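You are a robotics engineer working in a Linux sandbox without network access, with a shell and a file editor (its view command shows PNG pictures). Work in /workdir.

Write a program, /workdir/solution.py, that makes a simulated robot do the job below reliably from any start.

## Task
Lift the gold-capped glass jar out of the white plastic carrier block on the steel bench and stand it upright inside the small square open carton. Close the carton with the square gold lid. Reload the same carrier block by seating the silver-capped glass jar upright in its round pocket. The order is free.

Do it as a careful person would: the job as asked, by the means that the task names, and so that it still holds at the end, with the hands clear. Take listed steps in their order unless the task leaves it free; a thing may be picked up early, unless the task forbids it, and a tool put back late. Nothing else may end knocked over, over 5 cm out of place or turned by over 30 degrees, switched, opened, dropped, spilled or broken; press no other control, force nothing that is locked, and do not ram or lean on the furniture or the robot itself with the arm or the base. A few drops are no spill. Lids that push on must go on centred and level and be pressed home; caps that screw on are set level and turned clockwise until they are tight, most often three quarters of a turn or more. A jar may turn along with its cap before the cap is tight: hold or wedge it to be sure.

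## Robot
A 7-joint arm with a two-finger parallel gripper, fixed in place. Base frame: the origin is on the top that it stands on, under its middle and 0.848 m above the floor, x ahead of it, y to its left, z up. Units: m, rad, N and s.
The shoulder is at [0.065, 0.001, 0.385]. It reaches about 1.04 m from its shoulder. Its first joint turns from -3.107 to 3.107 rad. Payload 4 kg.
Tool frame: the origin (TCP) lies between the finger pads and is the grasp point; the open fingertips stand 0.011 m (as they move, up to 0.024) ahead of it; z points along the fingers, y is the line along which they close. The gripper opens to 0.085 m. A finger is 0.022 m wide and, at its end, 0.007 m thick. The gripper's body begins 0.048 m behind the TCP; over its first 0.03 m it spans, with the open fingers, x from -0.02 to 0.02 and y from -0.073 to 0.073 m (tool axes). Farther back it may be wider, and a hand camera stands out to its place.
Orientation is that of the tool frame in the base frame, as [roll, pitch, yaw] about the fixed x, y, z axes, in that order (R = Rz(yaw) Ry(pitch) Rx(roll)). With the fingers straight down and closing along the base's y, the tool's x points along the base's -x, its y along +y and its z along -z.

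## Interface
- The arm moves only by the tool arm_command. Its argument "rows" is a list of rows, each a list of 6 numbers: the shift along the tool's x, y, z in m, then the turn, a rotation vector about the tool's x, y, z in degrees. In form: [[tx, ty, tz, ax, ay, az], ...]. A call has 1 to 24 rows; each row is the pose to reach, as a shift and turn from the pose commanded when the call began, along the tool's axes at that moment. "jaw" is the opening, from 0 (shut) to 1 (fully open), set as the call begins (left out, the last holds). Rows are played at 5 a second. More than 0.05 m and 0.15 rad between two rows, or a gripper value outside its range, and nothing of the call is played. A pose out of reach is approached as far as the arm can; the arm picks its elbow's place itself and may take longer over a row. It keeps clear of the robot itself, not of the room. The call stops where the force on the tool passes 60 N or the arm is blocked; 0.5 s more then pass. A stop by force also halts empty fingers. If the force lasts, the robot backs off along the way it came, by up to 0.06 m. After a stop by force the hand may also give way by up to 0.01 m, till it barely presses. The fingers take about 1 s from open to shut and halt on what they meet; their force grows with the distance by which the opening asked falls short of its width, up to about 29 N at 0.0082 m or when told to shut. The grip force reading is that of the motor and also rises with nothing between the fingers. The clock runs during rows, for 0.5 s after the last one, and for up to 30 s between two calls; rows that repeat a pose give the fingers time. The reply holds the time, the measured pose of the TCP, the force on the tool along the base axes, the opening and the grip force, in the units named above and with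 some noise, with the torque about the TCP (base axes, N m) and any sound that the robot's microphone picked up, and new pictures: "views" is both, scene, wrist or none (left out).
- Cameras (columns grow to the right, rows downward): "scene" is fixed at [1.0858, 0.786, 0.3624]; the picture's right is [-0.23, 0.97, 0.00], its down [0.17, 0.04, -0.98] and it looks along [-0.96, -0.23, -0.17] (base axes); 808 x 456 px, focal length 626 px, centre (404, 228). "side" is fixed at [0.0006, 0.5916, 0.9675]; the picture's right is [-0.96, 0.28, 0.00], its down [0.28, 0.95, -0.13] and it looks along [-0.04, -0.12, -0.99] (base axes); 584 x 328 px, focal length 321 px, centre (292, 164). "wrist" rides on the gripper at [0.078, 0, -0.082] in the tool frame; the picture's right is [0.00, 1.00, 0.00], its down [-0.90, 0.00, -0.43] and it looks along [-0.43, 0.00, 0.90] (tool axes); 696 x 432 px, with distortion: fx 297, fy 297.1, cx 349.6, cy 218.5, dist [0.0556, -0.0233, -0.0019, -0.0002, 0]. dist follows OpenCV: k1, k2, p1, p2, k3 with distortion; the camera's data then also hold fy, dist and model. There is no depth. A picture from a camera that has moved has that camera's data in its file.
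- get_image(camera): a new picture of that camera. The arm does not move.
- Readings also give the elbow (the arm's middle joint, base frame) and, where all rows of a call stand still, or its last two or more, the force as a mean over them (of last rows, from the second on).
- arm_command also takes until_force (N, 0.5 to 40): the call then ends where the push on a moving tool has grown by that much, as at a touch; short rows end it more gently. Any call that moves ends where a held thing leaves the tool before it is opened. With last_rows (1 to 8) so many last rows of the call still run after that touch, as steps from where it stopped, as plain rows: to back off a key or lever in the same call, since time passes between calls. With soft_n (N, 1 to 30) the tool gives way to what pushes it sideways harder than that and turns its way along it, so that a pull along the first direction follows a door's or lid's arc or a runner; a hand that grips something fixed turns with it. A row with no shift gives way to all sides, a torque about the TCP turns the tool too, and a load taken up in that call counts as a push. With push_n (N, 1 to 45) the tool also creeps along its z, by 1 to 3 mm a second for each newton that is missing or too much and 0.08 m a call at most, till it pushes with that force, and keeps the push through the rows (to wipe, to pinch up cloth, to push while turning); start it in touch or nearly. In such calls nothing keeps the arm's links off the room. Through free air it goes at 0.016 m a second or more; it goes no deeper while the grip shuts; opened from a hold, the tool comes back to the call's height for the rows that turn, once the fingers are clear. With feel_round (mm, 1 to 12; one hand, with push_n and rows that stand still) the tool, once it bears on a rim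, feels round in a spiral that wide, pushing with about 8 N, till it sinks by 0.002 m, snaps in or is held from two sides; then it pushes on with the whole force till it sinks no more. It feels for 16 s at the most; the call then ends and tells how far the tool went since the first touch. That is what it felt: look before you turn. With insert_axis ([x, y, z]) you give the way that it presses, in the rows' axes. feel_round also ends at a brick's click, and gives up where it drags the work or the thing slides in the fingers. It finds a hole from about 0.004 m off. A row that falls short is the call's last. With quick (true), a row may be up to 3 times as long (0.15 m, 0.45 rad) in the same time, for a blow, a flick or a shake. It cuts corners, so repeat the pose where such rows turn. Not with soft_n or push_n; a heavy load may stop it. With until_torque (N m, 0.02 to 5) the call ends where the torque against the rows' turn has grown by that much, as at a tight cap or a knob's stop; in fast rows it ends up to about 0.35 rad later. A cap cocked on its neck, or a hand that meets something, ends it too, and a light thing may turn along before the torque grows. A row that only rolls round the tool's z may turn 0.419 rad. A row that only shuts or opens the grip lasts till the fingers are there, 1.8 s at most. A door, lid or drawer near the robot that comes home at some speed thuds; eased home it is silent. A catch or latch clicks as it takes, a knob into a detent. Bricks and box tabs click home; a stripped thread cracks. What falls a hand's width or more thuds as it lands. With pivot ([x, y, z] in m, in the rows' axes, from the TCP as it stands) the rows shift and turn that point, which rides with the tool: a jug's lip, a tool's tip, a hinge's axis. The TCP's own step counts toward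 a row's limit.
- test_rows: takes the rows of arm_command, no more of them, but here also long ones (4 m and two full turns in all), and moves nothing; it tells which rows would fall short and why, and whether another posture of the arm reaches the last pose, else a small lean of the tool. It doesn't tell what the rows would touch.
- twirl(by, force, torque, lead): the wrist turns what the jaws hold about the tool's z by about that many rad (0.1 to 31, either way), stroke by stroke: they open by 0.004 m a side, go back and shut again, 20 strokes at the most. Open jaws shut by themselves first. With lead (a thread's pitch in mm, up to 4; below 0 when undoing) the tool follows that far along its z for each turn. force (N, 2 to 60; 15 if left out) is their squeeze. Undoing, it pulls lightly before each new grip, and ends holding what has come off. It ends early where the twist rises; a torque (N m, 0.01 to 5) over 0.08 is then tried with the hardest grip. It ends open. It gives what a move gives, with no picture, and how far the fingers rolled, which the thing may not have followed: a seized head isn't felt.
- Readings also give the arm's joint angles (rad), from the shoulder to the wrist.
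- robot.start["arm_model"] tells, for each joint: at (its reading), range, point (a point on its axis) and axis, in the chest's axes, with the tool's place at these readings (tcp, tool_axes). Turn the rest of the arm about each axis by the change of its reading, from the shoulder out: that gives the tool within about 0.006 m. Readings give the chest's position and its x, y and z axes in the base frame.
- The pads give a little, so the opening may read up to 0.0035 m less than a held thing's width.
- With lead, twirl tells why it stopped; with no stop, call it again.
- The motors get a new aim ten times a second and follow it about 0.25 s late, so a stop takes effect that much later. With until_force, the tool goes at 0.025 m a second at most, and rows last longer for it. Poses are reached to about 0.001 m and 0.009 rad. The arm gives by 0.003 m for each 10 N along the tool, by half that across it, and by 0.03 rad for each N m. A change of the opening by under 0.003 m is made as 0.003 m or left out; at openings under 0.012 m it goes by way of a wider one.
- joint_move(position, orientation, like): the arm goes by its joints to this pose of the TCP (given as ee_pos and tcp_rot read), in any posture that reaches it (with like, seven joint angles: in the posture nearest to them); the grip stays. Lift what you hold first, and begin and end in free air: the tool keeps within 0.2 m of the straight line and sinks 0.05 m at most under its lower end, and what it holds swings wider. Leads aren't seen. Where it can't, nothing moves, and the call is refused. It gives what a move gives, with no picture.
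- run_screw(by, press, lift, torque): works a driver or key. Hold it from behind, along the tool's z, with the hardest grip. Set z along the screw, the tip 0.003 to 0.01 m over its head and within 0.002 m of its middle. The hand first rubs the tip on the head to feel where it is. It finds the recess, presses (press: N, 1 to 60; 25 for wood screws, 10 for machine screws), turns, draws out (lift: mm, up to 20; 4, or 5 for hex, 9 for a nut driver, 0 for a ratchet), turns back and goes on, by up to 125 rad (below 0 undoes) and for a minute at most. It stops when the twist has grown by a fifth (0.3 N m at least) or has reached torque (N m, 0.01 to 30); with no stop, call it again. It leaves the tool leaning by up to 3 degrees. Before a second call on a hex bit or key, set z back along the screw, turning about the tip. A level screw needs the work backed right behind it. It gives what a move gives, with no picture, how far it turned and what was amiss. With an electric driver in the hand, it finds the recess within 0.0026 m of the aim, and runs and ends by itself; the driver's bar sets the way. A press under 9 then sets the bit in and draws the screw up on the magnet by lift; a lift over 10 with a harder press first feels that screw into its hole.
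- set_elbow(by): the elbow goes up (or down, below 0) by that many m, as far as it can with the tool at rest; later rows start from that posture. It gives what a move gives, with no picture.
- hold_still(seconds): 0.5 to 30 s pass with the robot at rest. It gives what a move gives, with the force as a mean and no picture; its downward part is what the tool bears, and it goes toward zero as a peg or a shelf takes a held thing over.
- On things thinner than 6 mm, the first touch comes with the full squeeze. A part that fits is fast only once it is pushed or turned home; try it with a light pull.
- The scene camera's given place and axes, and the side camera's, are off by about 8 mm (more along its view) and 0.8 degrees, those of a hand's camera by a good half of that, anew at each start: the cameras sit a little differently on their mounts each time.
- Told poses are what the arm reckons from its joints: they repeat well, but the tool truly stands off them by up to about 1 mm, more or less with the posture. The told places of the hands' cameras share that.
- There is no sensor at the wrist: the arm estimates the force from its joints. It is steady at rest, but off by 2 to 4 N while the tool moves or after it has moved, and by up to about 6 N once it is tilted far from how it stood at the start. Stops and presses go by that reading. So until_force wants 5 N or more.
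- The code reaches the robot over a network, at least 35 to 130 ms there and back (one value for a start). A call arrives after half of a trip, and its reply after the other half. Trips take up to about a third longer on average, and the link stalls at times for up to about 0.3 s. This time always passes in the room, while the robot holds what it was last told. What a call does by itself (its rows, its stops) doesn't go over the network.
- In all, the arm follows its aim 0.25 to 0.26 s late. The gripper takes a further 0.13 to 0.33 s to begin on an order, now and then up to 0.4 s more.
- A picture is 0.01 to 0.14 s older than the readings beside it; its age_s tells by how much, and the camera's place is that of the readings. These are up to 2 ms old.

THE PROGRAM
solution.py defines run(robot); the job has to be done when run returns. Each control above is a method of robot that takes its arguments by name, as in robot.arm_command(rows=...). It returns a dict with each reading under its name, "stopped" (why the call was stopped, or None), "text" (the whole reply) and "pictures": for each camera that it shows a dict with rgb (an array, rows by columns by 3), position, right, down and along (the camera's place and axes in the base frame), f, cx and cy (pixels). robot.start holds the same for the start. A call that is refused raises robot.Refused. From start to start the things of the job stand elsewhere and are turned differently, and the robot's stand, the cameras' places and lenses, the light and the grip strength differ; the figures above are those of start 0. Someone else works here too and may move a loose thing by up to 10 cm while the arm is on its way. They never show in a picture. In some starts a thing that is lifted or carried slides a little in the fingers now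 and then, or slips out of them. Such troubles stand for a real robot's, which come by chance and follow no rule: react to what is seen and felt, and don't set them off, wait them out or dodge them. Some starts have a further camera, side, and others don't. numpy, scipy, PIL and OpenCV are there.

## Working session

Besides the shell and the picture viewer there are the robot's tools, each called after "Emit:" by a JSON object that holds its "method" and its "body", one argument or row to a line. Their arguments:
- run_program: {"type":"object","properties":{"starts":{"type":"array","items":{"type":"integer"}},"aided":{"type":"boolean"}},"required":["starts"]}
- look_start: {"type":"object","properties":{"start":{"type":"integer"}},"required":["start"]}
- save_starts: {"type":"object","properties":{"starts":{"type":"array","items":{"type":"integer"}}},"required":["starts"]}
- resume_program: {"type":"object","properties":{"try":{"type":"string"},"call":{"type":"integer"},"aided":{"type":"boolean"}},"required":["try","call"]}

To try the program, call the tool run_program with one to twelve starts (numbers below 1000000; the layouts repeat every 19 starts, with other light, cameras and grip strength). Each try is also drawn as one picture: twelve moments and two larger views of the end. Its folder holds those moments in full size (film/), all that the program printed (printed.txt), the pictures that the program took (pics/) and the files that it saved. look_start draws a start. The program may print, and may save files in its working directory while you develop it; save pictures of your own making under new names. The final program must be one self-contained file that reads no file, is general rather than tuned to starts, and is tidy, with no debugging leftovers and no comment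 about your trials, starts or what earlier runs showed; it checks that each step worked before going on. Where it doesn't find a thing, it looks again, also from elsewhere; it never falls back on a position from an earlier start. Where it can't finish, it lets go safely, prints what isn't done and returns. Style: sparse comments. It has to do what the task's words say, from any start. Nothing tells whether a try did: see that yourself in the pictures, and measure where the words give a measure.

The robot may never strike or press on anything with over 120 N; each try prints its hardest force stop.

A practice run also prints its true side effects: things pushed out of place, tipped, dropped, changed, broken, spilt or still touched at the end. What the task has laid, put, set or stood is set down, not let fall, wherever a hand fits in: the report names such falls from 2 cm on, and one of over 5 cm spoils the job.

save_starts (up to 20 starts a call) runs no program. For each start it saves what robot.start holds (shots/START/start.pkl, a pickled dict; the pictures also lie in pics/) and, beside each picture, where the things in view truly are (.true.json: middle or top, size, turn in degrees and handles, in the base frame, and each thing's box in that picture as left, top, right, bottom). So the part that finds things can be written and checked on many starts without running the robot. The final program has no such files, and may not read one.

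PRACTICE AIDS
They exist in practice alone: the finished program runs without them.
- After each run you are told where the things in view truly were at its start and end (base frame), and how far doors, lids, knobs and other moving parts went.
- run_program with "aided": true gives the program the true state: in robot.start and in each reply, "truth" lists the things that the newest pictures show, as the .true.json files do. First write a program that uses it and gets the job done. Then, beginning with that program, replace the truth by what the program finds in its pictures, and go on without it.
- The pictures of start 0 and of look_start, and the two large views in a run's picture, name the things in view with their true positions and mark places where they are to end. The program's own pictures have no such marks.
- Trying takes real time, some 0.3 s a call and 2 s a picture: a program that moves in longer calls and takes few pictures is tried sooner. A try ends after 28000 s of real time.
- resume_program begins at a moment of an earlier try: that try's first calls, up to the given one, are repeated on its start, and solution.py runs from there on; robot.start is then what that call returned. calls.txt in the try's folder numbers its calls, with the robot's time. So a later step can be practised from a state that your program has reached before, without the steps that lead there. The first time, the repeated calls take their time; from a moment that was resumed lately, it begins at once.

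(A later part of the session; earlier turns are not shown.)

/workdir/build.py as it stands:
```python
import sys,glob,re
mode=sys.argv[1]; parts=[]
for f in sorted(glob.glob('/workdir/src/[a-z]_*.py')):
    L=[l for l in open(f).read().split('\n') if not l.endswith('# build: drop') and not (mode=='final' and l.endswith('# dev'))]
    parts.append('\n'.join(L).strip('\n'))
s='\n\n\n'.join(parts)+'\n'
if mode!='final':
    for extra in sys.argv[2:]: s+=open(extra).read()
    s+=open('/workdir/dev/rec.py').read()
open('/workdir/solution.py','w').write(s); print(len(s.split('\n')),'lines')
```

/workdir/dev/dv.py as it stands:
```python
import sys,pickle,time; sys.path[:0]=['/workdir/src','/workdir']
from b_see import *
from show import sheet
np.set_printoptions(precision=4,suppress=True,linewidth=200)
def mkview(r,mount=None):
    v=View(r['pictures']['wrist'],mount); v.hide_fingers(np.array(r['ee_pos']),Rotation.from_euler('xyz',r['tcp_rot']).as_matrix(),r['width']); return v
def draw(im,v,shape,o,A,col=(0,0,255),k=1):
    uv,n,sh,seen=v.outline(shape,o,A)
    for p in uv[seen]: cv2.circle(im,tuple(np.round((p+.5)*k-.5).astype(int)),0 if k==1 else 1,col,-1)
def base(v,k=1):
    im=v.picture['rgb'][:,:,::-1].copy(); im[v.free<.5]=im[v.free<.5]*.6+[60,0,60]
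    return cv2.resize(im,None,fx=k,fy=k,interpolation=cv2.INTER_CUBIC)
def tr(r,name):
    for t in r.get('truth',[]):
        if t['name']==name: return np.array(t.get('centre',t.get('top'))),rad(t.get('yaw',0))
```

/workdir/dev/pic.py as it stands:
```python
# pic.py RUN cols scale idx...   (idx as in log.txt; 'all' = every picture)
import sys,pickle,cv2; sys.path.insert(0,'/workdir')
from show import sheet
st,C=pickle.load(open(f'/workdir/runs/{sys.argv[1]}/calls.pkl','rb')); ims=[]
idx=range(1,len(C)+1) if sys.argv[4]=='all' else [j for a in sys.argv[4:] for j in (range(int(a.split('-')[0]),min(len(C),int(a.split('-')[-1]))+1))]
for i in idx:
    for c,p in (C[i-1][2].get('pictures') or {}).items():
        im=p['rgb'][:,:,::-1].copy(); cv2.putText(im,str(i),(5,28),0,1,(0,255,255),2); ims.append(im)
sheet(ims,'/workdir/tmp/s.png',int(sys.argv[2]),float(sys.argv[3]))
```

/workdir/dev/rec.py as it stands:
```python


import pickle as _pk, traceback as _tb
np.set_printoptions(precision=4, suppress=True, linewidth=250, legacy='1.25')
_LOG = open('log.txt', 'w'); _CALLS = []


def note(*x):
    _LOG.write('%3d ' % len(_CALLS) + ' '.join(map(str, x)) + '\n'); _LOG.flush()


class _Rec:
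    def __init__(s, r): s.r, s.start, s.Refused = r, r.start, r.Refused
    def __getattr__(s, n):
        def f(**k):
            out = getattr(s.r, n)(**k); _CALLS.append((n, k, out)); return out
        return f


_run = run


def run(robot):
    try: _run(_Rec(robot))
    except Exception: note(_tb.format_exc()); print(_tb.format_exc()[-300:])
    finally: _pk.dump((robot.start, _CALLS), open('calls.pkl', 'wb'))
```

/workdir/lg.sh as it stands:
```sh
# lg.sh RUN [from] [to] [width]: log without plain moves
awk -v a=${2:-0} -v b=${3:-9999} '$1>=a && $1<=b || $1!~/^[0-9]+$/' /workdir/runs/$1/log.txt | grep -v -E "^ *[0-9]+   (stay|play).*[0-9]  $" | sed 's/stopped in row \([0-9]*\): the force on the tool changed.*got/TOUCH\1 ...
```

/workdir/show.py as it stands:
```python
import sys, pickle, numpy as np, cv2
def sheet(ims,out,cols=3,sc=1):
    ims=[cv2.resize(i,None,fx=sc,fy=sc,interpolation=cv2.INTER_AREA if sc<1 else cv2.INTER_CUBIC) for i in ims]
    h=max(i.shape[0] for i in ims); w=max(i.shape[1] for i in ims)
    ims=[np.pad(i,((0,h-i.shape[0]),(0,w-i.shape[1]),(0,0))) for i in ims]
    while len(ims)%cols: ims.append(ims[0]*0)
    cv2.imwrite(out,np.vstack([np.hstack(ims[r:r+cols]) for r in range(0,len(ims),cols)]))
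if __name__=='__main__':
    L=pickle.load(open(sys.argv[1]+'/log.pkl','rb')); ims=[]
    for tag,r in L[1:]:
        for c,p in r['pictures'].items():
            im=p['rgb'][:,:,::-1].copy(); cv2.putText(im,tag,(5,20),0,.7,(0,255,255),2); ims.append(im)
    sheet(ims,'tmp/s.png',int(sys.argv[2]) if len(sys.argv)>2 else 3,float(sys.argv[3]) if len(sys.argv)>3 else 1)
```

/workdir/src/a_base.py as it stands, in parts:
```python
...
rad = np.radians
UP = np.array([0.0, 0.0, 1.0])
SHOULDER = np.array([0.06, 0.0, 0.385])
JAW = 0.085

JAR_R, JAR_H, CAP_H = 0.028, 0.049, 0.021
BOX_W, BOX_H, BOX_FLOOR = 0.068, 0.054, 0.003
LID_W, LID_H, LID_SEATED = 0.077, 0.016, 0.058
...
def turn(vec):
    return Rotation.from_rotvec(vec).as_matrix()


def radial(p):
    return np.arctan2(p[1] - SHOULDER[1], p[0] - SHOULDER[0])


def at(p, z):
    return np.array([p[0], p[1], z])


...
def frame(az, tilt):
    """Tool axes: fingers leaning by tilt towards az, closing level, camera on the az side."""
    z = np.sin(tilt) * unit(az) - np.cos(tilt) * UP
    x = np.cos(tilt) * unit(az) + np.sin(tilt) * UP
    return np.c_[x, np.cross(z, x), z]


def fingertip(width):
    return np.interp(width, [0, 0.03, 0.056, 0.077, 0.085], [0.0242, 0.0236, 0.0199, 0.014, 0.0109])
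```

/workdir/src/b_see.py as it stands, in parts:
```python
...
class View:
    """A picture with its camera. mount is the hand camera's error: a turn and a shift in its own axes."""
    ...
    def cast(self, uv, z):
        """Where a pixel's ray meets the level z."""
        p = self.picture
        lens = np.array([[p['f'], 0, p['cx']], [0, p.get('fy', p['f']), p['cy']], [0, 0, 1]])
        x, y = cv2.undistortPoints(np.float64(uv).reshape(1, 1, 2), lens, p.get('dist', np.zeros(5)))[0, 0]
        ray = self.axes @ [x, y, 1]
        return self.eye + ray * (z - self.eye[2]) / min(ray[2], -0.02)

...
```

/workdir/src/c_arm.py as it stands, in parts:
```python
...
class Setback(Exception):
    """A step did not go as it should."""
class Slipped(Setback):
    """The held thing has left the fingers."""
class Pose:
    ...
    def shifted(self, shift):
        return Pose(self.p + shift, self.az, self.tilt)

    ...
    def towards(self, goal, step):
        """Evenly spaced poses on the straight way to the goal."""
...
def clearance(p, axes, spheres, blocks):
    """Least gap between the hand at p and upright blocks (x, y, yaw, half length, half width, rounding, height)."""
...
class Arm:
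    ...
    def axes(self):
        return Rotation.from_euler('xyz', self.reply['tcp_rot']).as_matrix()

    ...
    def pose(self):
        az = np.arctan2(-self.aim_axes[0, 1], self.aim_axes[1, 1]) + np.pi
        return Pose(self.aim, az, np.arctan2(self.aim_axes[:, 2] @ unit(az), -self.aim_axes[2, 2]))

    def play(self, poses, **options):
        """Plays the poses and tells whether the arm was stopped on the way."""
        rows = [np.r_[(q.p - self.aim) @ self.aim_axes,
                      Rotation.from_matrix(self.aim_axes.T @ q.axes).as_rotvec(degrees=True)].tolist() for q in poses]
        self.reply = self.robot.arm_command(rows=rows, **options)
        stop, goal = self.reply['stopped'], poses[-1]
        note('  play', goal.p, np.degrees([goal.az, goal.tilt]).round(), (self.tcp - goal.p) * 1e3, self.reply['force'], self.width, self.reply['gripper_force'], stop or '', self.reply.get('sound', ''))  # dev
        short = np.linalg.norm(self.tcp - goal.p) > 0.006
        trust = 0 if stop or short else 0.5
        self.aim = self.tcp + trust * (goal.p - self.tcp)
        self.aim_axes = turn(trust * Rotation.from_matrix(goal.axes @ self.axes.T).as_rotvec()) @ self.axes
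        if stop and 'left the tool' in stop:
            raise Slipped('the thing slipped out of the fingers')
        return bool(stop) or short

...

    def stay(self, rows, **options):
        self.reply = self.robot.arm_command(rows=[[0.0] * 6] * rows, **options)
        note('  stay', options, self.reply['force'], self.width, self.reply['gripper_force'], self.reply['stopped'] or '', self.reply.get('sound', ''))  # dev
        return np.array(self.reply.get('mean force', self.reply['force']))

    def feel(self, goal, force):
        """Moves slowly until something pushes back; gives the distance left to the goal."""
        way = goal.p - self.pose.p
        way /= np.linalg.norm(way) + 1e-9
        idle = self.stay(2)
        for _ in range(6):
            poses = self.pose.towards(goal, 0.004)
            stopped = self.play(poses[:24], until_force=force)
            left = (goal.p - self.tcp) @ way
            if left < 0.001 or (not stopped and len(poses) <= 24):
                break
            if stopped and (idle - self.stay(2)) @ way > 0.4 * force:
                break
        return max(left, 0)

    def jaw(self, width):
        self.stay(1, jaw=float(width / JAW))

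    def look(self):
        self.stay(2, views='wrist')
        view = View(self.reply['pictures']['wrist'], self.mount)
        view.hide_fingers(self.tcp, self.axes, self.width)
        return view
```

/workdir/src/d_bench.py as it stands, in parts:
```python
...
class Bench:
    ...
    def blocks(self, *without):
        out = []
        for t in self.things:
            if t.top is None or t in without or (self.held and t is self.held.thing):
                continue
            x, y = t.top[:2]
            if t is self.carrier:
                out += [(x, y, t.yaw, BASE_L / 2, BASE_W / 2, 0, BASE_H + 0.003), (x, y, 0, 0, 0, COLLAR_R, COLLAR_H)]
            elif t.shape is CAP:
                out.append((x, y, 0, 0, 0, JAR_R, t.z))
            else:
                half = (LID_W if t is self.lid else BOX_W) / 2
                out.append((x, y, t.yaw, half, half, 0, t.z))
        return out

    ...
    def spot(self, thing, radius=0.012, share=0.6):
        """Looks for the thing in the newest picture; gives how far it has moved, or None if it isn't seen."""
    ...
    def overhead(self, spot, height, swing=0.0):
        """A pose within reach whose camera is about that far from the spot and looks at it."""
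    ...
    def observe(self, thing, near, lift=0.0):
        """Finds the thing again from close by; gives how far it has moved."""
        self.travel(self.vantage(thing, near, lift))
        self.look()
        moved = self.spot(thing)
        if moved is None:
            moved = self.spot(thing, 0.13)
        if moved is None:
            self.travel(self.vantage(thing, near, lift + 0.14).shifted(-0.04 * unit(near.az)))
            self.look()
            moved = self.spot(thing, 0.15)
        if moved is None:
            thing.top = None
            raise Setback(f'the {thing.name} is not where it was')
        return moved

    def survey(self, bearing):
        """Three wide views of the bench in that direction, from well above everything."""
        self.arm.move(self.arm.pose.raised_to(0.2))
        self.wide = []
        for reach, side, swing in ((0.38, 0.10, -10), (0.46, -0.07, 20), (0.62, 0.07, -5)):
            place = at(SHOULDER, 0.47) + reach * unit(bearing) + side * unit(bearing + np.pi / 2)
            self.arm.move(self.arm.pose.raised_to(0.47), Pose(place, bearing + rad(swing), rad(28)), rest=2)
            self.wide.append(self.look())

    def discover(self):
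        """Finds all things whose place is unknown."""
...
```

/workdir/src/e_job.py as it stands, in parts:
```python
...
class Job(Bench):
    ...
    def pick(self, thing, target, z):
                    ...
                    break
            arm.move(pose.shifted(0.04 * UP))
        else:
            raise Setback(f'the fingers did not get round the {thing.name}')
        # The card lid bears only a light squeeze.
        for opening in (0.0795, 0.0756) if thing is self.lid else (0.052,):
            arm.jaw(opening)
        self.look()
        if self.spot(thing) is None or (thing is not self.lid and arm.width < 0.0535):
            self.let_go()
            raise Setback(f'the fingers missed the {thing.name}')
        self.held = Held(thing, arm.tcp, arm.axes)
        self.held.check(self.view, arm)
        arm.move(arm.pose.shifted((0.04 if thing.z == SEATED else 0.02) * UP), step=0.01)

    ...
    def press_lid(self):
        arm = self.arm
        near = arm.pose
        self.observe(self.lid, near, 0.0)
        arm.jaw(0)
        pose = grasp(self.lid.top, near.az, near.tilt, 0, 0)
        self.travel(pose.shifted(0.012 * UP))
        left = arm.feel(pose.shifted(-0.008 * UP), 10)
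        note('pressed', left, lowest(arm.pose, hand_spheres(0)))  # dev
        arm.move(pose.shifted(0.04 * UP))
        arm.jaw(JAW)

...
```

View /workdir/tmp/s.png

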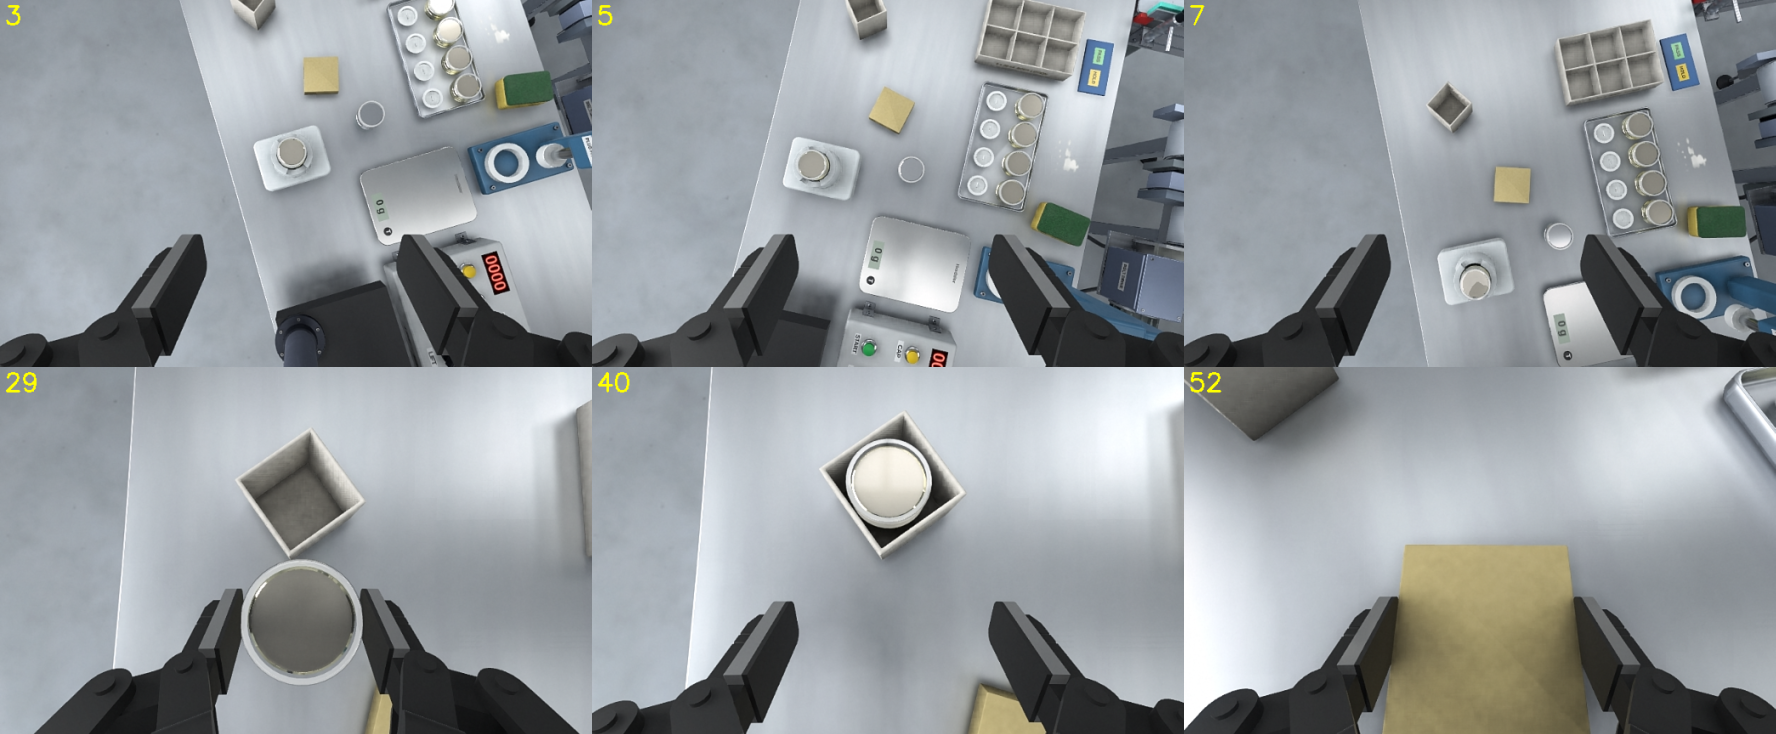

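```bash
cd /workdir/dev && python3 - <<'E'
from dv import *
st,C=pickle.load(open('/workdir/runs/012_start1/calls.pkl','rb'))
v=View(C[2][2]['pictures']['wrist']); print([v.cast((350,385),z) for z in (0,.03,.06)], v.cast((326,367),0),v.cast((452,332),0))
ims=[]
for s in (1,2,4,9):
    r=pickle.load(open(f'/workdir/shots/{s}/start.pkl','rb')); ims.append(r['pictures']['scene']['rgb'][:,:,::-1].copy())
sheet(ims,'/workdir/tmp/s.png',2,.9)
print(st['arm_model'].keys() if isinstance(st['arm_model'],dict) else st['arm_model'], [k for k in st])
E
```

```text
[array([-0.0677,  0.1434,  0.    ]), array([-0.0635,  0.1576,  0.03  ]), array([-0.0593,  0.1718,  0.06  ])] [-0.1019  0.1875  0.    ] [0.1455 0.1822 0.    ]
dict_keys(['at', 'range', 'point', 'axis', 'slides', 'tcp', 'tool_axes']) ['stopped', 'text', 'time_s', 'ee_pos', 'tcp_rot', 'force', 'moment', 'width', 'gripper_force', 'joint angles', 'elbow', 'chest position', 'chest axes', 'pictures', 'arm_model']
```

View /workdir/tmp/s.png

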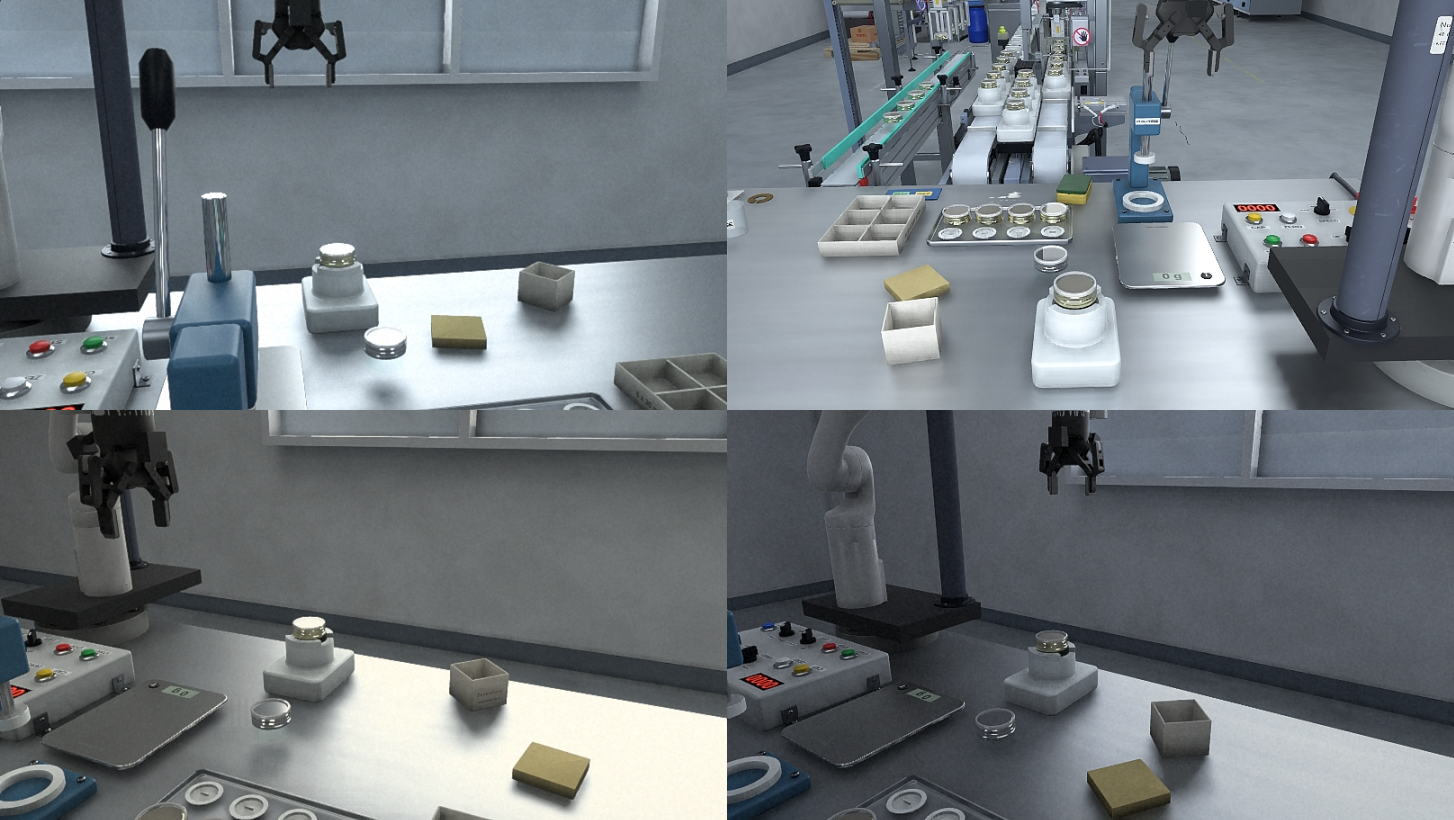

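```bash
cd /workdir && python3 - <<'E'
s=open('src/d_bench.py').read()
s=s.replace("((0.38, 0.10, -10), (0.46, -0.07, 20), (0.62, 0.07, -5))","((0.48, 0.12, -10), (0.55, -0.07, 20), (0.65, 0.08, -5))")
s=s.replace("        out = []\n        for t in self.things:","        out = list(ROBOT_BLOCKS)\n        for t in self.things:")
open('src/d_bench.py','w').write(s)
s=open('src/a_base.py').read()
s=s.replace("JAW = 0.085\n","JAW = 0.085\n# The robot's own mast and base plate, as blocks for clearance().\nROBOT_BLOCKS = ((-0.053, 0.19, 0, 0, 0, 0.035, 2.0), (0.02, 0.05, 0, 0.12, 0.18, 0, 0.1))\n")
open('src/a_base.py','w').write(s)
s=open('src/e_job.py').read()
s=s.replace("moved = self.spot(thing)","moved = self.spot(thing, share=0.3)").replace("if self.spot(thing) is None or","if self.spot(thing, share=0.3) is None or")
open('src/e_job.py','w').write(s)
E
python3 build.py dev
```

```text
979 lines
```

Emit:
{"method": "run_program", "body": {
  "starts": [1,3,5]
}}

```text
start 1: the program ran to its end; ended at 141 s after 74 calls; force stops 0; side effects: none; picture: runs/013_start1/film.png
truly, at the start (base frame, m): gold-capped cream jar middle [0.025, 0.5, 0.083], turned -90.0 degrees; gift box top [0.04, 0.854, 0.003], turned -143.0 degrees; carton lid middle [0.14, 0.664, 0.008], turned -15.0 degrees; jar carton middle [0.04, 0.854, 0.027], turned -143.0 degrees; silver-capped cream jar middle [0.21, 0.54, 0.021], turned -90.0 degrees; puck top [0.025, 0.5, 0.062], turned -90.0 degrees; jar cap middle [0.025, 0.5, 0.1], turned -90.0 degrees; jar puck middle [0.025, 0.5, 0.044], turned -90.0 degrees; jar cap middle [0.21, 0.54, 0.038], turned -90.0 degrees
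truly, at the end (base frame, m): gift box top [0.039, 0.854, 0.003], turned -143.0 degrees; carton lid middle [0.039, 0.853, 0.05], turned 36.0 degrees; jar carton middle [0.039, 0.854, 0.027], turned -143.0 degrees; silver-capped cream jar middle [0.21, 0.54, 0.021], turned -90.0 degrees; puck top [0.027, 0.5, 0.062], turned -90.0 degrees; jar cap middle [0.037, 0.854, 0.042], turned -94.0 degrees; inner plug middle [0.364, 0.736, 0.007], turned -90.0 degrees; jar cap middle [0.21, 0.54, 0.038], turned -90.0 degrees; jar puck middle [0.027, 0.5, 0.044], turned -90.0 degrees; packing tray middle [0.4, 0.885, 0.015], turned 0.0 degrees; inner plug middle [0.364, 0.672, 0.007], turned -90.0 degrees; packing drawer middle [0.052, 0.52, -0.11], slid to 0.0 (shut 0.0, open 0.34); inner plug middle [0.364, 0.607, 0.007], turned -90.0 degrees; jar cap middle [0.435, 0.736, 0.015], turned -90.0 degrees; closure tray middle [0.4, 0.64, 0.006], turned -90.0 degrees; jar cap middle [0.435, 0.672, 0.015], turned -90.0 degrees
truly, parts that move: press lever turns from 0 (shut) to 90 (open) degrees: -0 at the start, -0 to -0 on the way, -0 at the end; press ram slides from 0 (shut) to 56 (open) mm: -0 at the start, -0 to -0 on the way, -0 at the end; packing drawer slides from 0 (shut) to 340 (open) mm: 0 at the start, 0 to 0 on the way, 0 at the end; outfeed start button slides from 0 (shut) to 3 (open) mm: -0 at the start, -0 to -0 on the way, -0 at the end; capper button slides from 0 (shut) to 3 (open) mm: -0 at the start, -0 to -0 on the way, -0 at the end; outfeed stop button slides from 0 (shut) to 3 (open) mm: -0 at the start, -0 to -0 on the way, -0 at the end; check scale tare button slides from 0 (shut) to 2 (open) mm: -0 at the start, -0 to -0 on the way, -0 at the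 end
Not done: the arm did not get through

start 3: the program ran to its end; ended at 151 s after 86 calls; force stops 0; side effects: none; picture: runs/013_start3/film.png
truly, at the start (base frame, m): gold-capped cream jar middle [0.025, 0.5, 0.083], turned -90.0 degrees; gift box top [-0.016, 0.704, 0.003], turned -127.0 degrees; carton lid middle [0.152, 0.848, 0.008], turned 9.0 degrees; jar carton middle [-0.016, 0.704, 0.027], turned -127.0 degrees; silver-capped cream jar middle [0.21, 0.54, 0.021], turned -90.0 degrees; puck top [0.025, 0.5, 0.062], turned -90.0 degrees; jar cap middle [0.025, 0.5, 0.1], turned -90.0 degrees; jar puck middle [0.025, 0.5, 0.044], turned -90.0 degrees; jar cap middle [0.21, 0.54, 0.038], turned -90.0 degrees; check scale tare button middle [0.179, 0.29, 0.019], slid to -0.0 (shut 0.0, open 0.002); check scale middle [0.265, 0.345, 0.009], turned -90.0 degrees; outfeed start button middle [0.205, 0.18, 0.068], slid to -0.0 (shut 0.0, open 0.003); packing drawer middle [0.052, 0.52, -0.11], slid to 0.0 (shut 0.0, open 0.34); capper button middle [0.29, 0.185, 0.068], slid to -0.0 (shut 0.0, open 0.003); outfeed stop button middle [0.205, 0.12, 0.068], slid to -0.0 (shut 0.0, open 0.003); press lever middle [0.455, 0.322, 0.302], turned to -0.0 degrees (shut 0.0, open 90.0)
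truly, at the end (base frame, m): gift box top [-0.017, 0.703, 0.003], turned -127.0 degrees; carton lid middle [-0.017, 0.703, 0.05], turned -38.0 degrees; jar carton middle [-0.017, 0.703, 0.027], turned -127.0 degrees; silver-capped cream jar middle [0.21, 0.54, 0.021], turned -90.0 degrees; puck top [0.025, 0.5, 0.062], turned -90.0 degrees; jar cap middle [-0.017, 0.705, 0.042], turned -89.0 degrees; jar puck middle [0.025, 0.5, 0.044], turned -90.0 degrees; jar cap middle [0.21, 0.54, 0.038], turned -90.0 degrees; packing drawer middle [0.052, 0.52, -0.11], slid to 0.0 (shut 0.0, open 0.34); inner plug middle [0.364, 0.672, 0.007], turned -90.0 degrees; inner plug middle [0.364, 0.736, 0.007], turned -90.0 degrees; inner plug middle [0.364, 0.607, 0.007], turned -90.0 degrees; inner plug middle [0.364, 0.543, 0.007], turned -90.0 degrees; closure tray middle [0.4, 0.64, 0.006], turned -90.0 degrees
truly, parts that move: check scale tare button slides from 0 (shut) to 2 (open) mm: -0 at the start, -0 to -0 on the way, -0 at the end; outfeed start button slides from 0 (shut) to 3 (open) mm: -0 at the start, -0 to -0 on the way, -0 at the end; packing drawer slides from 0 (shut) to 340 (open) mm: 0 at the start, 0 to 0 on the way, 0 at the end; capper button slides from 0 (shut) to 3 (open) mm: -0 at the start, -0 to -0 on the way, -0 at the end; outfeed stop button slides from 0 (shut) to 3 (open) mm: -0 at the start, -0 to -0 on the way, -0 at the end; press lever turns from 0 (shut) to 90 (open) degrees: -0 at the start, -0 to -0 on the way, -0 at the end; press ram slides from 0 (shut) to 56 (open) mm: -0 at the start, -0 to -0 on the way, -0 at the end; seals drawer slides from 0 (shut) to 340 (open) mm: 0 at the start, 0 to 0 on the way, 0 at the end
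Not done: the arm did not get through

start 5: the program ran to its end; ended at 166 s after 98 calls; force stops 0; side effects: none; picture: runs/013_start5/film.png
truly, at the start (base frame, m): gold-capped cream jar middle [0.025, 0.5, 0.083], turned -90.0 degrees; gift box top [-0.018, 0.762, 0.003], turned 155.0 degrees; carton lid middle [0.209, 0.721, 0.008], turned -112.0 degrees; jar carton middle [-0.018, 0.762, 0.027], turned 155.0 degrees; silver-capped cream jar middle [0.21, 0.54, 0.021], turned -90.0 degrees; puck top [0.025, 0.5, 0.062], turned -90.0 degrees; jar cap middle [0.025, 0.5, 0.1], turned -90.0 degrees; jar puck middle [0.025, 0.5, 0.044], turned -90.0 degrees
truly, at the end (base frame, m): gift box top [-0.018, 0.763, 0.003], turned 155.0 degrees; carton lid middle [-0.019, 0.763, 0.05], turned -115.0 degrees; jar carton middle [-0.018, 0.763, 0.027], turned 155.0 degrees; silver-capped cream jar middle [0.026, 0.5, 0.083], turned -71.0 degrees; puck top [0.026, 0.5, 0.062], turned -90.0 degrees; jar cap middle [0.026, 0.5, 0.1], turned -71.0 degrees; jar puck middle [0.026, 0.5, 0.044], turned -90.0 degrees; check scale tare button middle [0.179, 0.29, 0.019], slid to -0.0 (shut 0.0, open 0.002); packing drawer middle [0.052, 0.52, -0.11], slid to 0.0 (shut 0.0, open 0.34); check scale middle [0.265, 0.345, 0.009], turned -90.0 degrees; outfeed start button middle [0.205, 0.18, 0.068], slid to -0.0 (shut 0.0, open 0.003); jar cap middle [-0.019, 0.763, 0.042], turned -89.0 degrees; capper button middle [0.29, 0.185, 0.068], slid to -0.0 (shut 0.0, open 0.003); outfeed stop button middle [0.205, 0.12, 0.068], slid to -0.0 (shut 0.0, open 0.003); inner plug middle [0.364, 0.543, 0.007], turned -90.0 degrees; inner plug middle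 [0.364, 0.607, 0.007], turned -90.0 degrees
truly, parts that move: press lever turns from 0 (shut) to 90 (open) degrees: -0 at the start, -0 to -0 on the way, -0 at the end; press ram slides from 0 (shut) to 56 (open) mm: -0 at the start, -0 to -0 on the way, -0 at the end; packing drawer slides from 0 (shut) to 340 (open) mm: 0 at the start, 0 to 0 on the way, 0 at the end; check scale tare button slides from 0 (shut) to 2 (open) mm: -0 at the start, -0 to -0 on the way, -0 at the end; outfeed start button slides from 0 (shut) to 3 (open) mm: -0 at the start, -0 to -0 on the way, -0 at the end; capper button slides from 0 (shut) to 3 (open) mm: -0 at the start, -0 to -0 on the way, -0 at the end; outfeed stop button slides from 0 (shut) to 3 (open) mm: -0 at the start, -0 to -0 on the way, -0 at the end; seals drawer slides from 0 (shut) to 340 (open) mm: 0 at the start, 0 to 0 on the way, 0 at the end
```

```bash
cd /workdir && tail -14 runs/013_start1/log.txt | cut -c1-200; echo; sh lg.sh 013_start3 40; tail -3 runs/013_start3/log.txt | cut -c1-200; echo;  sh lg.sh 013_start5 35
```

```text
 63   play [0.0408 0.8529 0.0917] [127.  45.] [-0.6246  0.091  -0.2001] [1.6, -1.3, -1.5] 0.0851 0.1  
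 64   stay {'jaw': 1.0} [1.5, -1.1, -1.3] 0.0851 0.1  
 65   play [0.1123 0.7568 0.0916] [127.  45.] [-0.4787 -0.2798 -0.9001] [0.9, -0.3, 0.7] 0.0851 0.2  
 66   stay {'views': 'wrist'} [1.0, -0.4, 0.8] 0.0851 0.0  
 66 spot lid 0.012 [([0.0403, 0.8561], 0.98, 1.0, -0.2), ([0.0443, 0.8507], 0.56, 1.0, 0.0)]
 67   stay {'jaw': 0.0} [0.9, -0.3, 0.7] 0.0 30.2  
 68   play [0.0456 0.8484 0.0949] [127.  45.] [0.5185 0.2791 0.2062] [-2.2, 0.3, -0.1] 0.0 30.7  
 69   stay {} [-2.2, 0.3, -0.1] 0.0 30.3  
 70   play [0.0456 0.8484 0.0749] [127.  45.] [0.6185 0.7791 7.5062] [-0.4, -0.5, 2.1] 0.0 27.5 stopped in row 6: the force on the tool changed by as much as was asked; the commanded pose now lies on 
 71   stay {} [-0.3, 0.1, 3.3] 0.0 27.6  
 72   play [0.0456 0.8484 0.0749] [127.  45.] [0.6185 0.2791 6.6062] [0.5, -3.4, 10.3] 0.0 27.4  
 73   stay {} [0.4, -2.6, 10.0] 0.0 27.9  
 73 pressed 0.00661537587853376 0.05827231769324019
 74   play [0.0456 0.8484 0.1229] [127.  45.] [-1.6815 -1.2209 -7.7938] [0.6, -0.3, 0.8] 0.0 30.2  

 40 spot carton 0.012 [([-0.0173, 0.7054], 0.99, 1.0, -0.7)]
 40 spot gold 0.012 [([-0.0174, 0.707], 0.94, 1.0, 3.1)]
 41 plan lid 1.37 [99. 35.]
 43 spot lid 0.012 [([0.1511, 0.8487], 0.98, 1.0, 1.3)]
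 45 spot lid 0.012 [([0.1513, 0.8487], 0.98, 1.0, 1.0)]
 49 spot lid 0.012 []
 50 plan lid 1.37 [99. 35.]
 52 spot lid 0.012 []
 52 spot lid 0.13 [([0.142, 0.9061], 0.98, 1.0, 0.1), ([0.2185, 0.9202], 0.15, 1.0, -0.1)]
 52 plan lid 1.57 [99. 50.]
 54 spot lid 0.012 [([0.1419, 0.9053], 0.98, 1.0, 1.1)]
 56 spot lid 0.012 [([0.1422, 0.9057], 0.98, 1.0, 0.7)]
 60 spot lid 0.012 [([0.1422, 0.9056], 0.98, 0.64, 0.3)]
 63 spot lid 0.012 [([0.142, 0.9058], 0.98, 0.46, -0.1)]
 63 held lid 0.98 [-0.0996  0.0114 -0.0396] -0.4
 67 held lid 0.98 [ 0.7232 -0.4737 -0.0274] 0.2
 67 spot carton 0.012 [([-0.0167, 0.7053], 0.94, 1.0, -0.3)]
 69 held lid 0.98 [ 0.8604 -0.5009 -0.6501] 0.2
 69 above 0.0 0.0
 73 held lid 0.98 [ 0.0479 -0.0037  0.9443] 0.2
 73 in 0.0003424833361917764 [ 0.0001  0.0003 -0.0007] 0.0
 78 spot lid 0.012 [([-0.0163, 0.7058], 0.98, 1.0, -0.1), ([-0.0209, 0.6999], 0.56, 1.0, 0.0)]
 82   play [-0.0227  0.6972  0.0741] [53. 50.] [0.1167 1.1583 7.2492] [-1.9, 2.5, 3.8] 0.0 31.0 TOUCH5 
 85 pressed 0.0064354401046090755 0.05809150758195086
 85   stay {} [-0.7, 0.6, 11.0] 0.0 30.3  
 85 pressed 0.0064354401046090755 0.05809150758195086
 86   play [-0.0227  0.6972  0.1221] [53. 50.] [ 0.1167 -1.7417 -6.9508] [-2.1, 4.3, 0.4] 0.0 33.4  

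 35 held gold 0.97 [-0.1507  0.0741  0.3552] 0.1
 35 in 0 [-0.0002 -0.0002  0.0137] 0.0
 40 spot carton 0.012 [([-0.0186, 0.7633], 0.98, 1.0, -0.5)]
 40 spot gold 0.012 [([-0.0197, 0.7633], 0.98, 1.0, 0.5)]
 41 plan lid 1.08 [68. 15.]
 43 spot lid 0.012 [([0.209, 0.7218], 0.98, 1.0, 1.9)]
 45 spot lid 0.012 [([0.2084, 0.722], 0.98, 1.0, 1.2), ([0.217, 0.7186], 0.61, 0.9, 1.1)]
 49 spot lid 0.012 [([0.2087, 0.722], 0.98, 0.86, 1.4), ([0.1987, 0.7259], 0.62, 0.87, 1.3)]
 52 spot lid 0.012 [([0.209, 0.722], 0.98, 0.79, 0.9)]
 52 held lid 0.98 [-0.4916  0.02    0.4791] -0.7
 55 held lid 0.98 [-0.0469 -0.4309 -0.0334] -0.6
 55 spot carton 0.012 [([-0.0189, 0.7636], 0.98, 1.0, -0.8)]
 57 held lid 0.98 [-0.2108 -0.2309 -0.0312] -0.6
 57 above 0.0 0.0
 61 held lid 0.98 [-0.0893 -0.2903  1.065 ] -0.2
 61 in 0.0009094835090112755 [-0.0006  0.0005  0.0006] 0.18195832546895188
 66 spot lid 0.012 [([-0.0196, 0.7643], 0.98, 1.0, 1.0)]
 71 pressed 0.006517985822756646 0.05738253964996487
 74 plan silver 0.0 [75.  0.]
 76 spot silver 0.012 [([0.2104, 0.542], 0.93, 1.0, -0.6)]
 78 spot silver 0.012 [([0.2103, 0.542], 0.92, 1.0, -0.9)]
 82 spot silver 0.012 [([0.2101, 0.542], 0.91, 1.0, -0.2)]
 84 spot silver 0.012 [([0.2108, 0.5414], 0.88, 0.7, -0.8)]
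 84 held silver 0.89 [ 0.664  -0.0308 -0.7129] -0.0
 87 held silver 0.86 [ 0.574   0.3006 -0.8405] 0.0
 87 spot carrier block 0.012 [([0.0256, 0.5016], 0.89, 0.99, 0.3), ([0.0365, 0.5018], 0.13, 1.0, 0.6)]
 89 held silver 0.85 [ 0.0677 -0.0188  0.2683] 0.1
 89 above 0.86 0.6
 93 held silver 0.84 [ 0.2477 -0.132   0.175 ] 0.0
 93 in 0.00045998370605605267 [ 0.     -0.     -0.0006] 0.0
 98 spot silver 0.012 [([0.0254, 0.5018], 0.98, 1.0, -1.5)]
```

```bash
cd /workdir && python3 - <<'E'
s=open('src/c_arm.py').read()
old=s[s.index("        short = np.linalg.norm(self.tcp - goal.p) > 0.006"):s.index("    def stay(")]
new='''        trust = 0 if stop else 0.5
        self.aim = self.tcp + trust * (goal.p - self.tcp)
        self.aim_axes = turn(trust * Rotation.from_matrix(goal.axes @ self.axes.T).as_rotvec()) @ self.axes
        if stop and 'left the tool' in stop:
            raise Slipped('it slipped out of the fingers')
        return bool(stop)

    def move(self, *goals, step=0.04, rest=0):
        poses = []
        for here, goal in zip((self.pose,) + goals, goals):
            poses += here.towards(goal, step)
        poses += poses[-1:] * rest
        for k in range(0, len(poses), 24):
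            if self.play(poses[k:k + 24]):
                raise Setback('the arm was stopped on its way')
        for _ in range(3):
            if np.linalg.norm(self.tcp - goals[-1].p) < 0.003:
                return
            self.aim, self.aim_axes = self.tcp, self.axes
            self.play(self.pose.towards(goals[-1], step)[:24])
        raise Setback('the arm did not get there')

'''
s=s.replace(old,new)
s=s.replace('''            stopped = self.play(poses[:24], until_force=force)
''','''            poses = poses[:24]
            stopped = self.play(poses, until_force=force)
            if not stopped:
                self.aim = poses[-1].p
''').replace("(not stopped and len(poses) <= 24)","(not stopped and len(poses) < 24)")
open('src/c_arm.py','w').write(s)
s=open('src/e_job.py').read()
s=s.replace("pose.shifted(-0.008 * UP), 10)","pose.shifted(-0.006 * UP), 10)")
open('src/e_job.py','w').write(s)
E
cat > dev/x_flip.py <<'E'


def _work(self):
    arm = self.arm
    self.discover()
    c = at(self.silver.top, 0); az = radial(c) + rad(5)
    def hold(z, t):
        A = frame(az, rad(t)); return Pose(at(c, z) - (fingertip(.056) - .012) * A[:, 2], az, rad(t))
    def shots():
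        arm.jaw(JAW); arm.move(arm.pose.shifted(.1 * UP))
        for h, sw in ((.2, 0), (.2, 60), (.14, -40), (.32, 0)):
            arm.move(self.overhead(at(c, .03), h, rad(sw)), rest=2); self.look()
        self.survey(self.bearing)
        robot = arm.robot; robot.get_image(camera='scene')
    z = [.0245, .028, .0245, .028, .0245]
    for k in range(4):
        arm.move(hold(.14, -30)); arm.move(hold(.07, -30), rest=2); self.look()
        arm.feel(hold(z[k], -30), 8); self.look(); arm.jaw(.051); self.look()
        arm.move(hold(.045, -30), hold(.045, 60), step=.02, rest=1); self.look()
        note('left', arm.feel(hold(z[k + 1] - .001, 60), 7)); arm.jaw(.062); arm.stay(5); self.look(); shots()
Job.work = _work
E
python3 build.py dev dev/x_flip.py
```

```text
1008 lines
```

Emit:
{"method": "run_program", "body": {
  "starts": [5],
  "aided": true
}}

```text
start 5: the program ran to its end; ended at 273 s after 149 calls; force stops 0; side effects: none; picture: runs/014_start5/film.png
truly, at the start (base frame, m): gold-capped cream jar middle [0.025, 0.5, 0.083], turned -90.0 degrees; gift box top [-0.018, 0.762, 0.003], turned 155.0 degrees; carton lid middle [0.209, 0.721, 0.008], turned -112.0 degrees; jar carton middle [-0.018, 0.762, 0.027], turned 155.0 degrees; silver-capped cream jar middle [0.21, 0.54, 0.021], turned -90.0 degrees; puck top [0.025, 0.5, 0.062], turned -90.0 degrees; jar cap middle [0.025, 0.5, 0.1], turned -90.0 degrees; jar puck middle [0.025, 0.5, 0.044], turned -90.0 degrees
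truly, at the end (base frame, m): gold-capped cream jar middle [0.025, 0.5, 0.083], turned -90.0 degrees; gift box top [-0.018, 0.762, 0.003], turned 155.0 degrees; carton lid middle [0.209, 0.721, 0.008], turned -112.0 degrees; jar carton middle [-0.018, 0.762, 0.027], turned 155.0 degrees; silver-capped cream jar middle [0.211, 0.542, 0.021], turned -87.0 degrees; puck top [0.025, 0.5, 0.062], turned -90.0 degrees; jar cap middle [0.025, 0.5, 0.1], turned -90.0 degrees
truly, parts that move: press lever turns from 0 (shut) to 90 (open) degrees: -0 at the start, -0 to -0 on the way, -0 at the end; press ram slides from 0 (shut) to 56 (open) mm: -0 at the start, -0 to -0 on the way, -0 at the end; packing drawer slides from 0 (shut) to 340 (open) mm: 0 at the start, 0 to 0 on the way, 0 at the end; check scale tare button slides from 0 (shut) to 2 (open) mm: -0 at the start, -0 to -0 on the way, -0 at the end; outfeed start button slides from 0 (shut) to 3 (open) mm: -0 at the start, -0 to -0 on the way, -0 at the end; capper button slides from 0 (shut) to 3 (open) mm: -0 at the start, -0 to -0 on the way, -0 at the end; outfeed stop button slides from 0 (shut) to 3 (open) mm: -0 at the start, -0 to -0 on the way, -0 at the end
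```

```bash
cd /workdir
python3 - <<'E'
import pickle,numpy as np,cv2
from show import sheet
st,C=pickle.load(open('runs/014_start5/calls.pkl','rb')); ims=[]
for i,(n,k,r) in enumerate(C):
    for t in r.get('truth',[]):
        if t['name'].startswith('silver') and i>14 and n=='arm_command' and i<115: print(i+1,t['centre'],t['yaw'],t['tilt'],r['width'],r['gripper_force'],r['ee_pos'][2],end=' | ')
E
grep -c . runs/014_start5/log.txt; grep "left\|stopped" runs/014_start5/log.txt | cut -c1-150;  python3 dev/pic.py 014_start5 4 .7 23-42 52-72
```

```text
16 [0.21, 0.54, 0.021] -90.0 0 0.0851 0.1 0.1463 | 17 [0.21, 0.54, 0.021] -90.0 0 0.0851 0.0 0.0769 | 18 [0.21, 0.54, 0.021] -90.0 0 0.0851 0.1 0.0771 | 19 [0.21, 0.54, 0.021] -90.0 0 0.0851 0.1 0.077 | 20 [0.21, 0.54, 0.021] -90.0 0 0.0851 0.0 0.0319 | 21 [0.21, 0.54, 0.021] -90.0 0 0.0851 0.1 0.032 | 22 [0.21, 0.54, 0.021] -90.0 0 0.0551 17.4 0.0322 | 23 [0.21, 0.54, 0.021] -90.0 0 0.0551 17.2 0.0322 | 24 [0.213, 0.546, 0.043] -12.0 90 0.0551 16.7 0.0491 | 25 [0.212, 0.546, 0.042] -13.0 90 0.0551 17.1 0.0489 | 26 [0.212, 0.546, 0.042] -13.0 90 0.0551 17.5 0.0489 | 27 [0.212, 0.547, 0.028] -11.0 90 0.0551 17.5 0.0343 | 28 [0.212, 0.547, 0.028] -11.0 90 0.0551 17.1 0.0343 | 29 [0.212, 0.547, 0.028] -12.0 90 0.0551 17.5 0.0342 | 30 [0.211, 0.548, 0.027] -20.0 88 0.0625 0.1 0.0341 | 31 [0.211, 0.548, 0.027] -20.0 88 0.0625 0.0 0.0342 | 32 [0.211, 0.548, 0.027] -20.0 88 0.0625 0.0 0.0342 | 33 [0.211, 0.548, 0.027] -20.0 88 0.0851 0.2 0.0342 | 34 [0.211, 0.548, 0.027] -20.0 88 0.0851 0.0 0.1314 | 35 [0.211, 0.548, 0.027] -20.0 88 0.0851 0.0 0.129 | 36 [0.211, 0.548, 0.027] -20.0 88 0.0851 0.1 0.1287 | 37 [0.211, 0.548, 0.027] -20.0 88 0.0851 0.0 0.129 | 38 [0.211, 0.548, 0.027] -20.0 88 0.0851 0.1 0.1292 | 39 [0.211, 0.548, 0.027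] -20.0 88 0.0851 0.2 0.0693 | 40 [0.211, 0.548, 0.027] -20.0 88 0.0851 0.1 0.0695 | 41 [0.211, 0.548, 0.027] -20.0 88 0.0851 0.2 0.2498 | 42 [0.211, 0.548, 0.027] -20.0 88 0.0851 0.1 0.2494 | 43 [0.211, 0.548, 0.027] -20.0 88 0.0851 0.0 0.2495 | 44 [0.211, 0.548, 0.027] -20.0 88 0.0851 0.2 0.4696 | 45 [0.211, 0.548, 0.027] -20.0 88 0.0851 0.1 0.4698 | 46 [0.211, 0.548, 0.027] -20.0 88 0.0851 0.1 0.4701 | 47 [0.211, 0.548, 0.027] -20.0 88 0.0851 0.1 0.4702 | 48 [0.211, 0.548, 0.027] -20.0 88 0.0851 0.1 0.4696 | 49 [0.211, 0.548, 0.027] -20.0 88 0.0851 0.0 0.4696 | 51 [0.211, 0.548, 0.027] -20.0 88 0.0851 0.1 0.1464 | 52 [0.211, 0.548, 0.027] -20.0 88 0.0851 0.0 0.0776 | 53 [0.211, 0.548, 0.027] -20.0 88 0.0851 0.0 0.0771 | 54 [0.211, 0.548, 0.027] -20.0 88 0.0851 0.0 0.0771 | 55 [0.211, 0.548, 0.027] -20.0 88 0.0851 0.0 0.0345 | 56 [0.211, 0.548, 0.027] -20.0 88 0.0851 0.0 0.0349 | 57 [0.212, 0.548, 0.027] -20.0 88 0.0559 17.6 0.035 | 58 [0.212, 0.548, 0.027] -20.0 88 0.0559 17.8 0.035 | 59 [0.211, 0.543, 0.05] 66.0 178 0.0555 17.8 0.0485 | 60 [0.211, 0.543, 0.05] 66.0 178 0.0555 17.6 0.0485 | 61 [0.211, 0.543, 0.05] 66.0 178 0.0555 17.6 0.0484 | 62 [0.211, 0.543, 0.029] 66.0 178 0.0555 17.5 0.0274 | 90 [0.211, 0.542, 0.028] 66.0 180 0.0555 18.1 0.0314 | 91 [0.211, 0.542, 0.028] 66.0 180 0.0555 17.7 0.0314 | 92 [0.211, 0.538, 0.045] -13.0 90 0.0555 18.3 0.049 | 93 [0.21, 0.538, 0.045] -12.0 90 0.0555 18.1 0.049 | 94 [0.21, 0.538, 0.045] -12.0 90 0.0555 17.0 0.0489 | 95 [0.21, 0.539, 0.028] -12.0 90 0.0555 17.8 0.0313 | 96 [0.21, 0.538, 0.027] -20.0 88 0.0622 0.1 0.0303 | 97 [0.21, 0.538, 0.027] -20.0 88 0.0622 0.1 0.0303 | 98 [0.21, 0.538, 0.027] -20.0 88 0.0622 0.0 0.0303 | 99 [0.21, 0.538, 0.027] -20.0 88 0.0847 0.3 0.0303 | 100 [0.21, 0.538, 0.027] -20.0 88 0.0847 0.1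 0.1307 | 101 [0.21, 0.538, 0.027] -20.0 88 0.0847 0.1 0.1296 | 102 [0.21, 0.538, 0.027] -20.0 88 0.0847 0.1 0.1293 | 103 [0.21, 0.538, 0.027] -20.0 88 0.0847 0.0 0.1293 | 104 [0.21, 0.538, 0.027] -20.0 88 0.0847 0.1 0.1294 | 105 [0.21, 0.538, 0.027] -20.0 88 0.0847 0.1 0.069 | 106 [0.21, 0.538, 0.027] -20.0 88 0.0847 0.0 0.0691 | 107 [0.21, 0.538, 0.027] -20.0 88 0.0847 0.0 0.2494 | 108 [0.21, 0.538, 0.027] -20.0 88 0.0847 0.1 0.2491 | 109 [0.21, 0.538, 0.027] -20.0 88 0.0847 0.1 0.2492 | 110 [0.21, 0.538, 0.027] -20.0 88 0.0847 0.2 0.47 | 111 [0.21, 0.538, 0.027] -20.0 88 0.0847 0.0 0.4701 | 112 [0.21, 0.538, 0.027] -20.0 88 0.0847 0.2 0.4692 | 113 [0.21, 0.538, 0.027] -20.0 88 0.0847 0.0 0.4694 | 114 [0.21, 0.538, 0.027] -20.0 88 0.0847 0.1 0.4701 | 115 [0.21, 0.538, 0.027] -20.0 88 0.0847 0.1 0.4702 | 158
 27   play [0.2088 0.535  0.031 ] [80. 60.] [-0.2354  0.2672  3.35  ] [0.2, -1.1, 1.0] 0.0551 17.5 stopped in row 5: the force on the tool changed by 
 29 left 0.0032455595711352965
 62 left 0
 95 left 0.00034405390437764664
128 left 0.0017419496304526183
```

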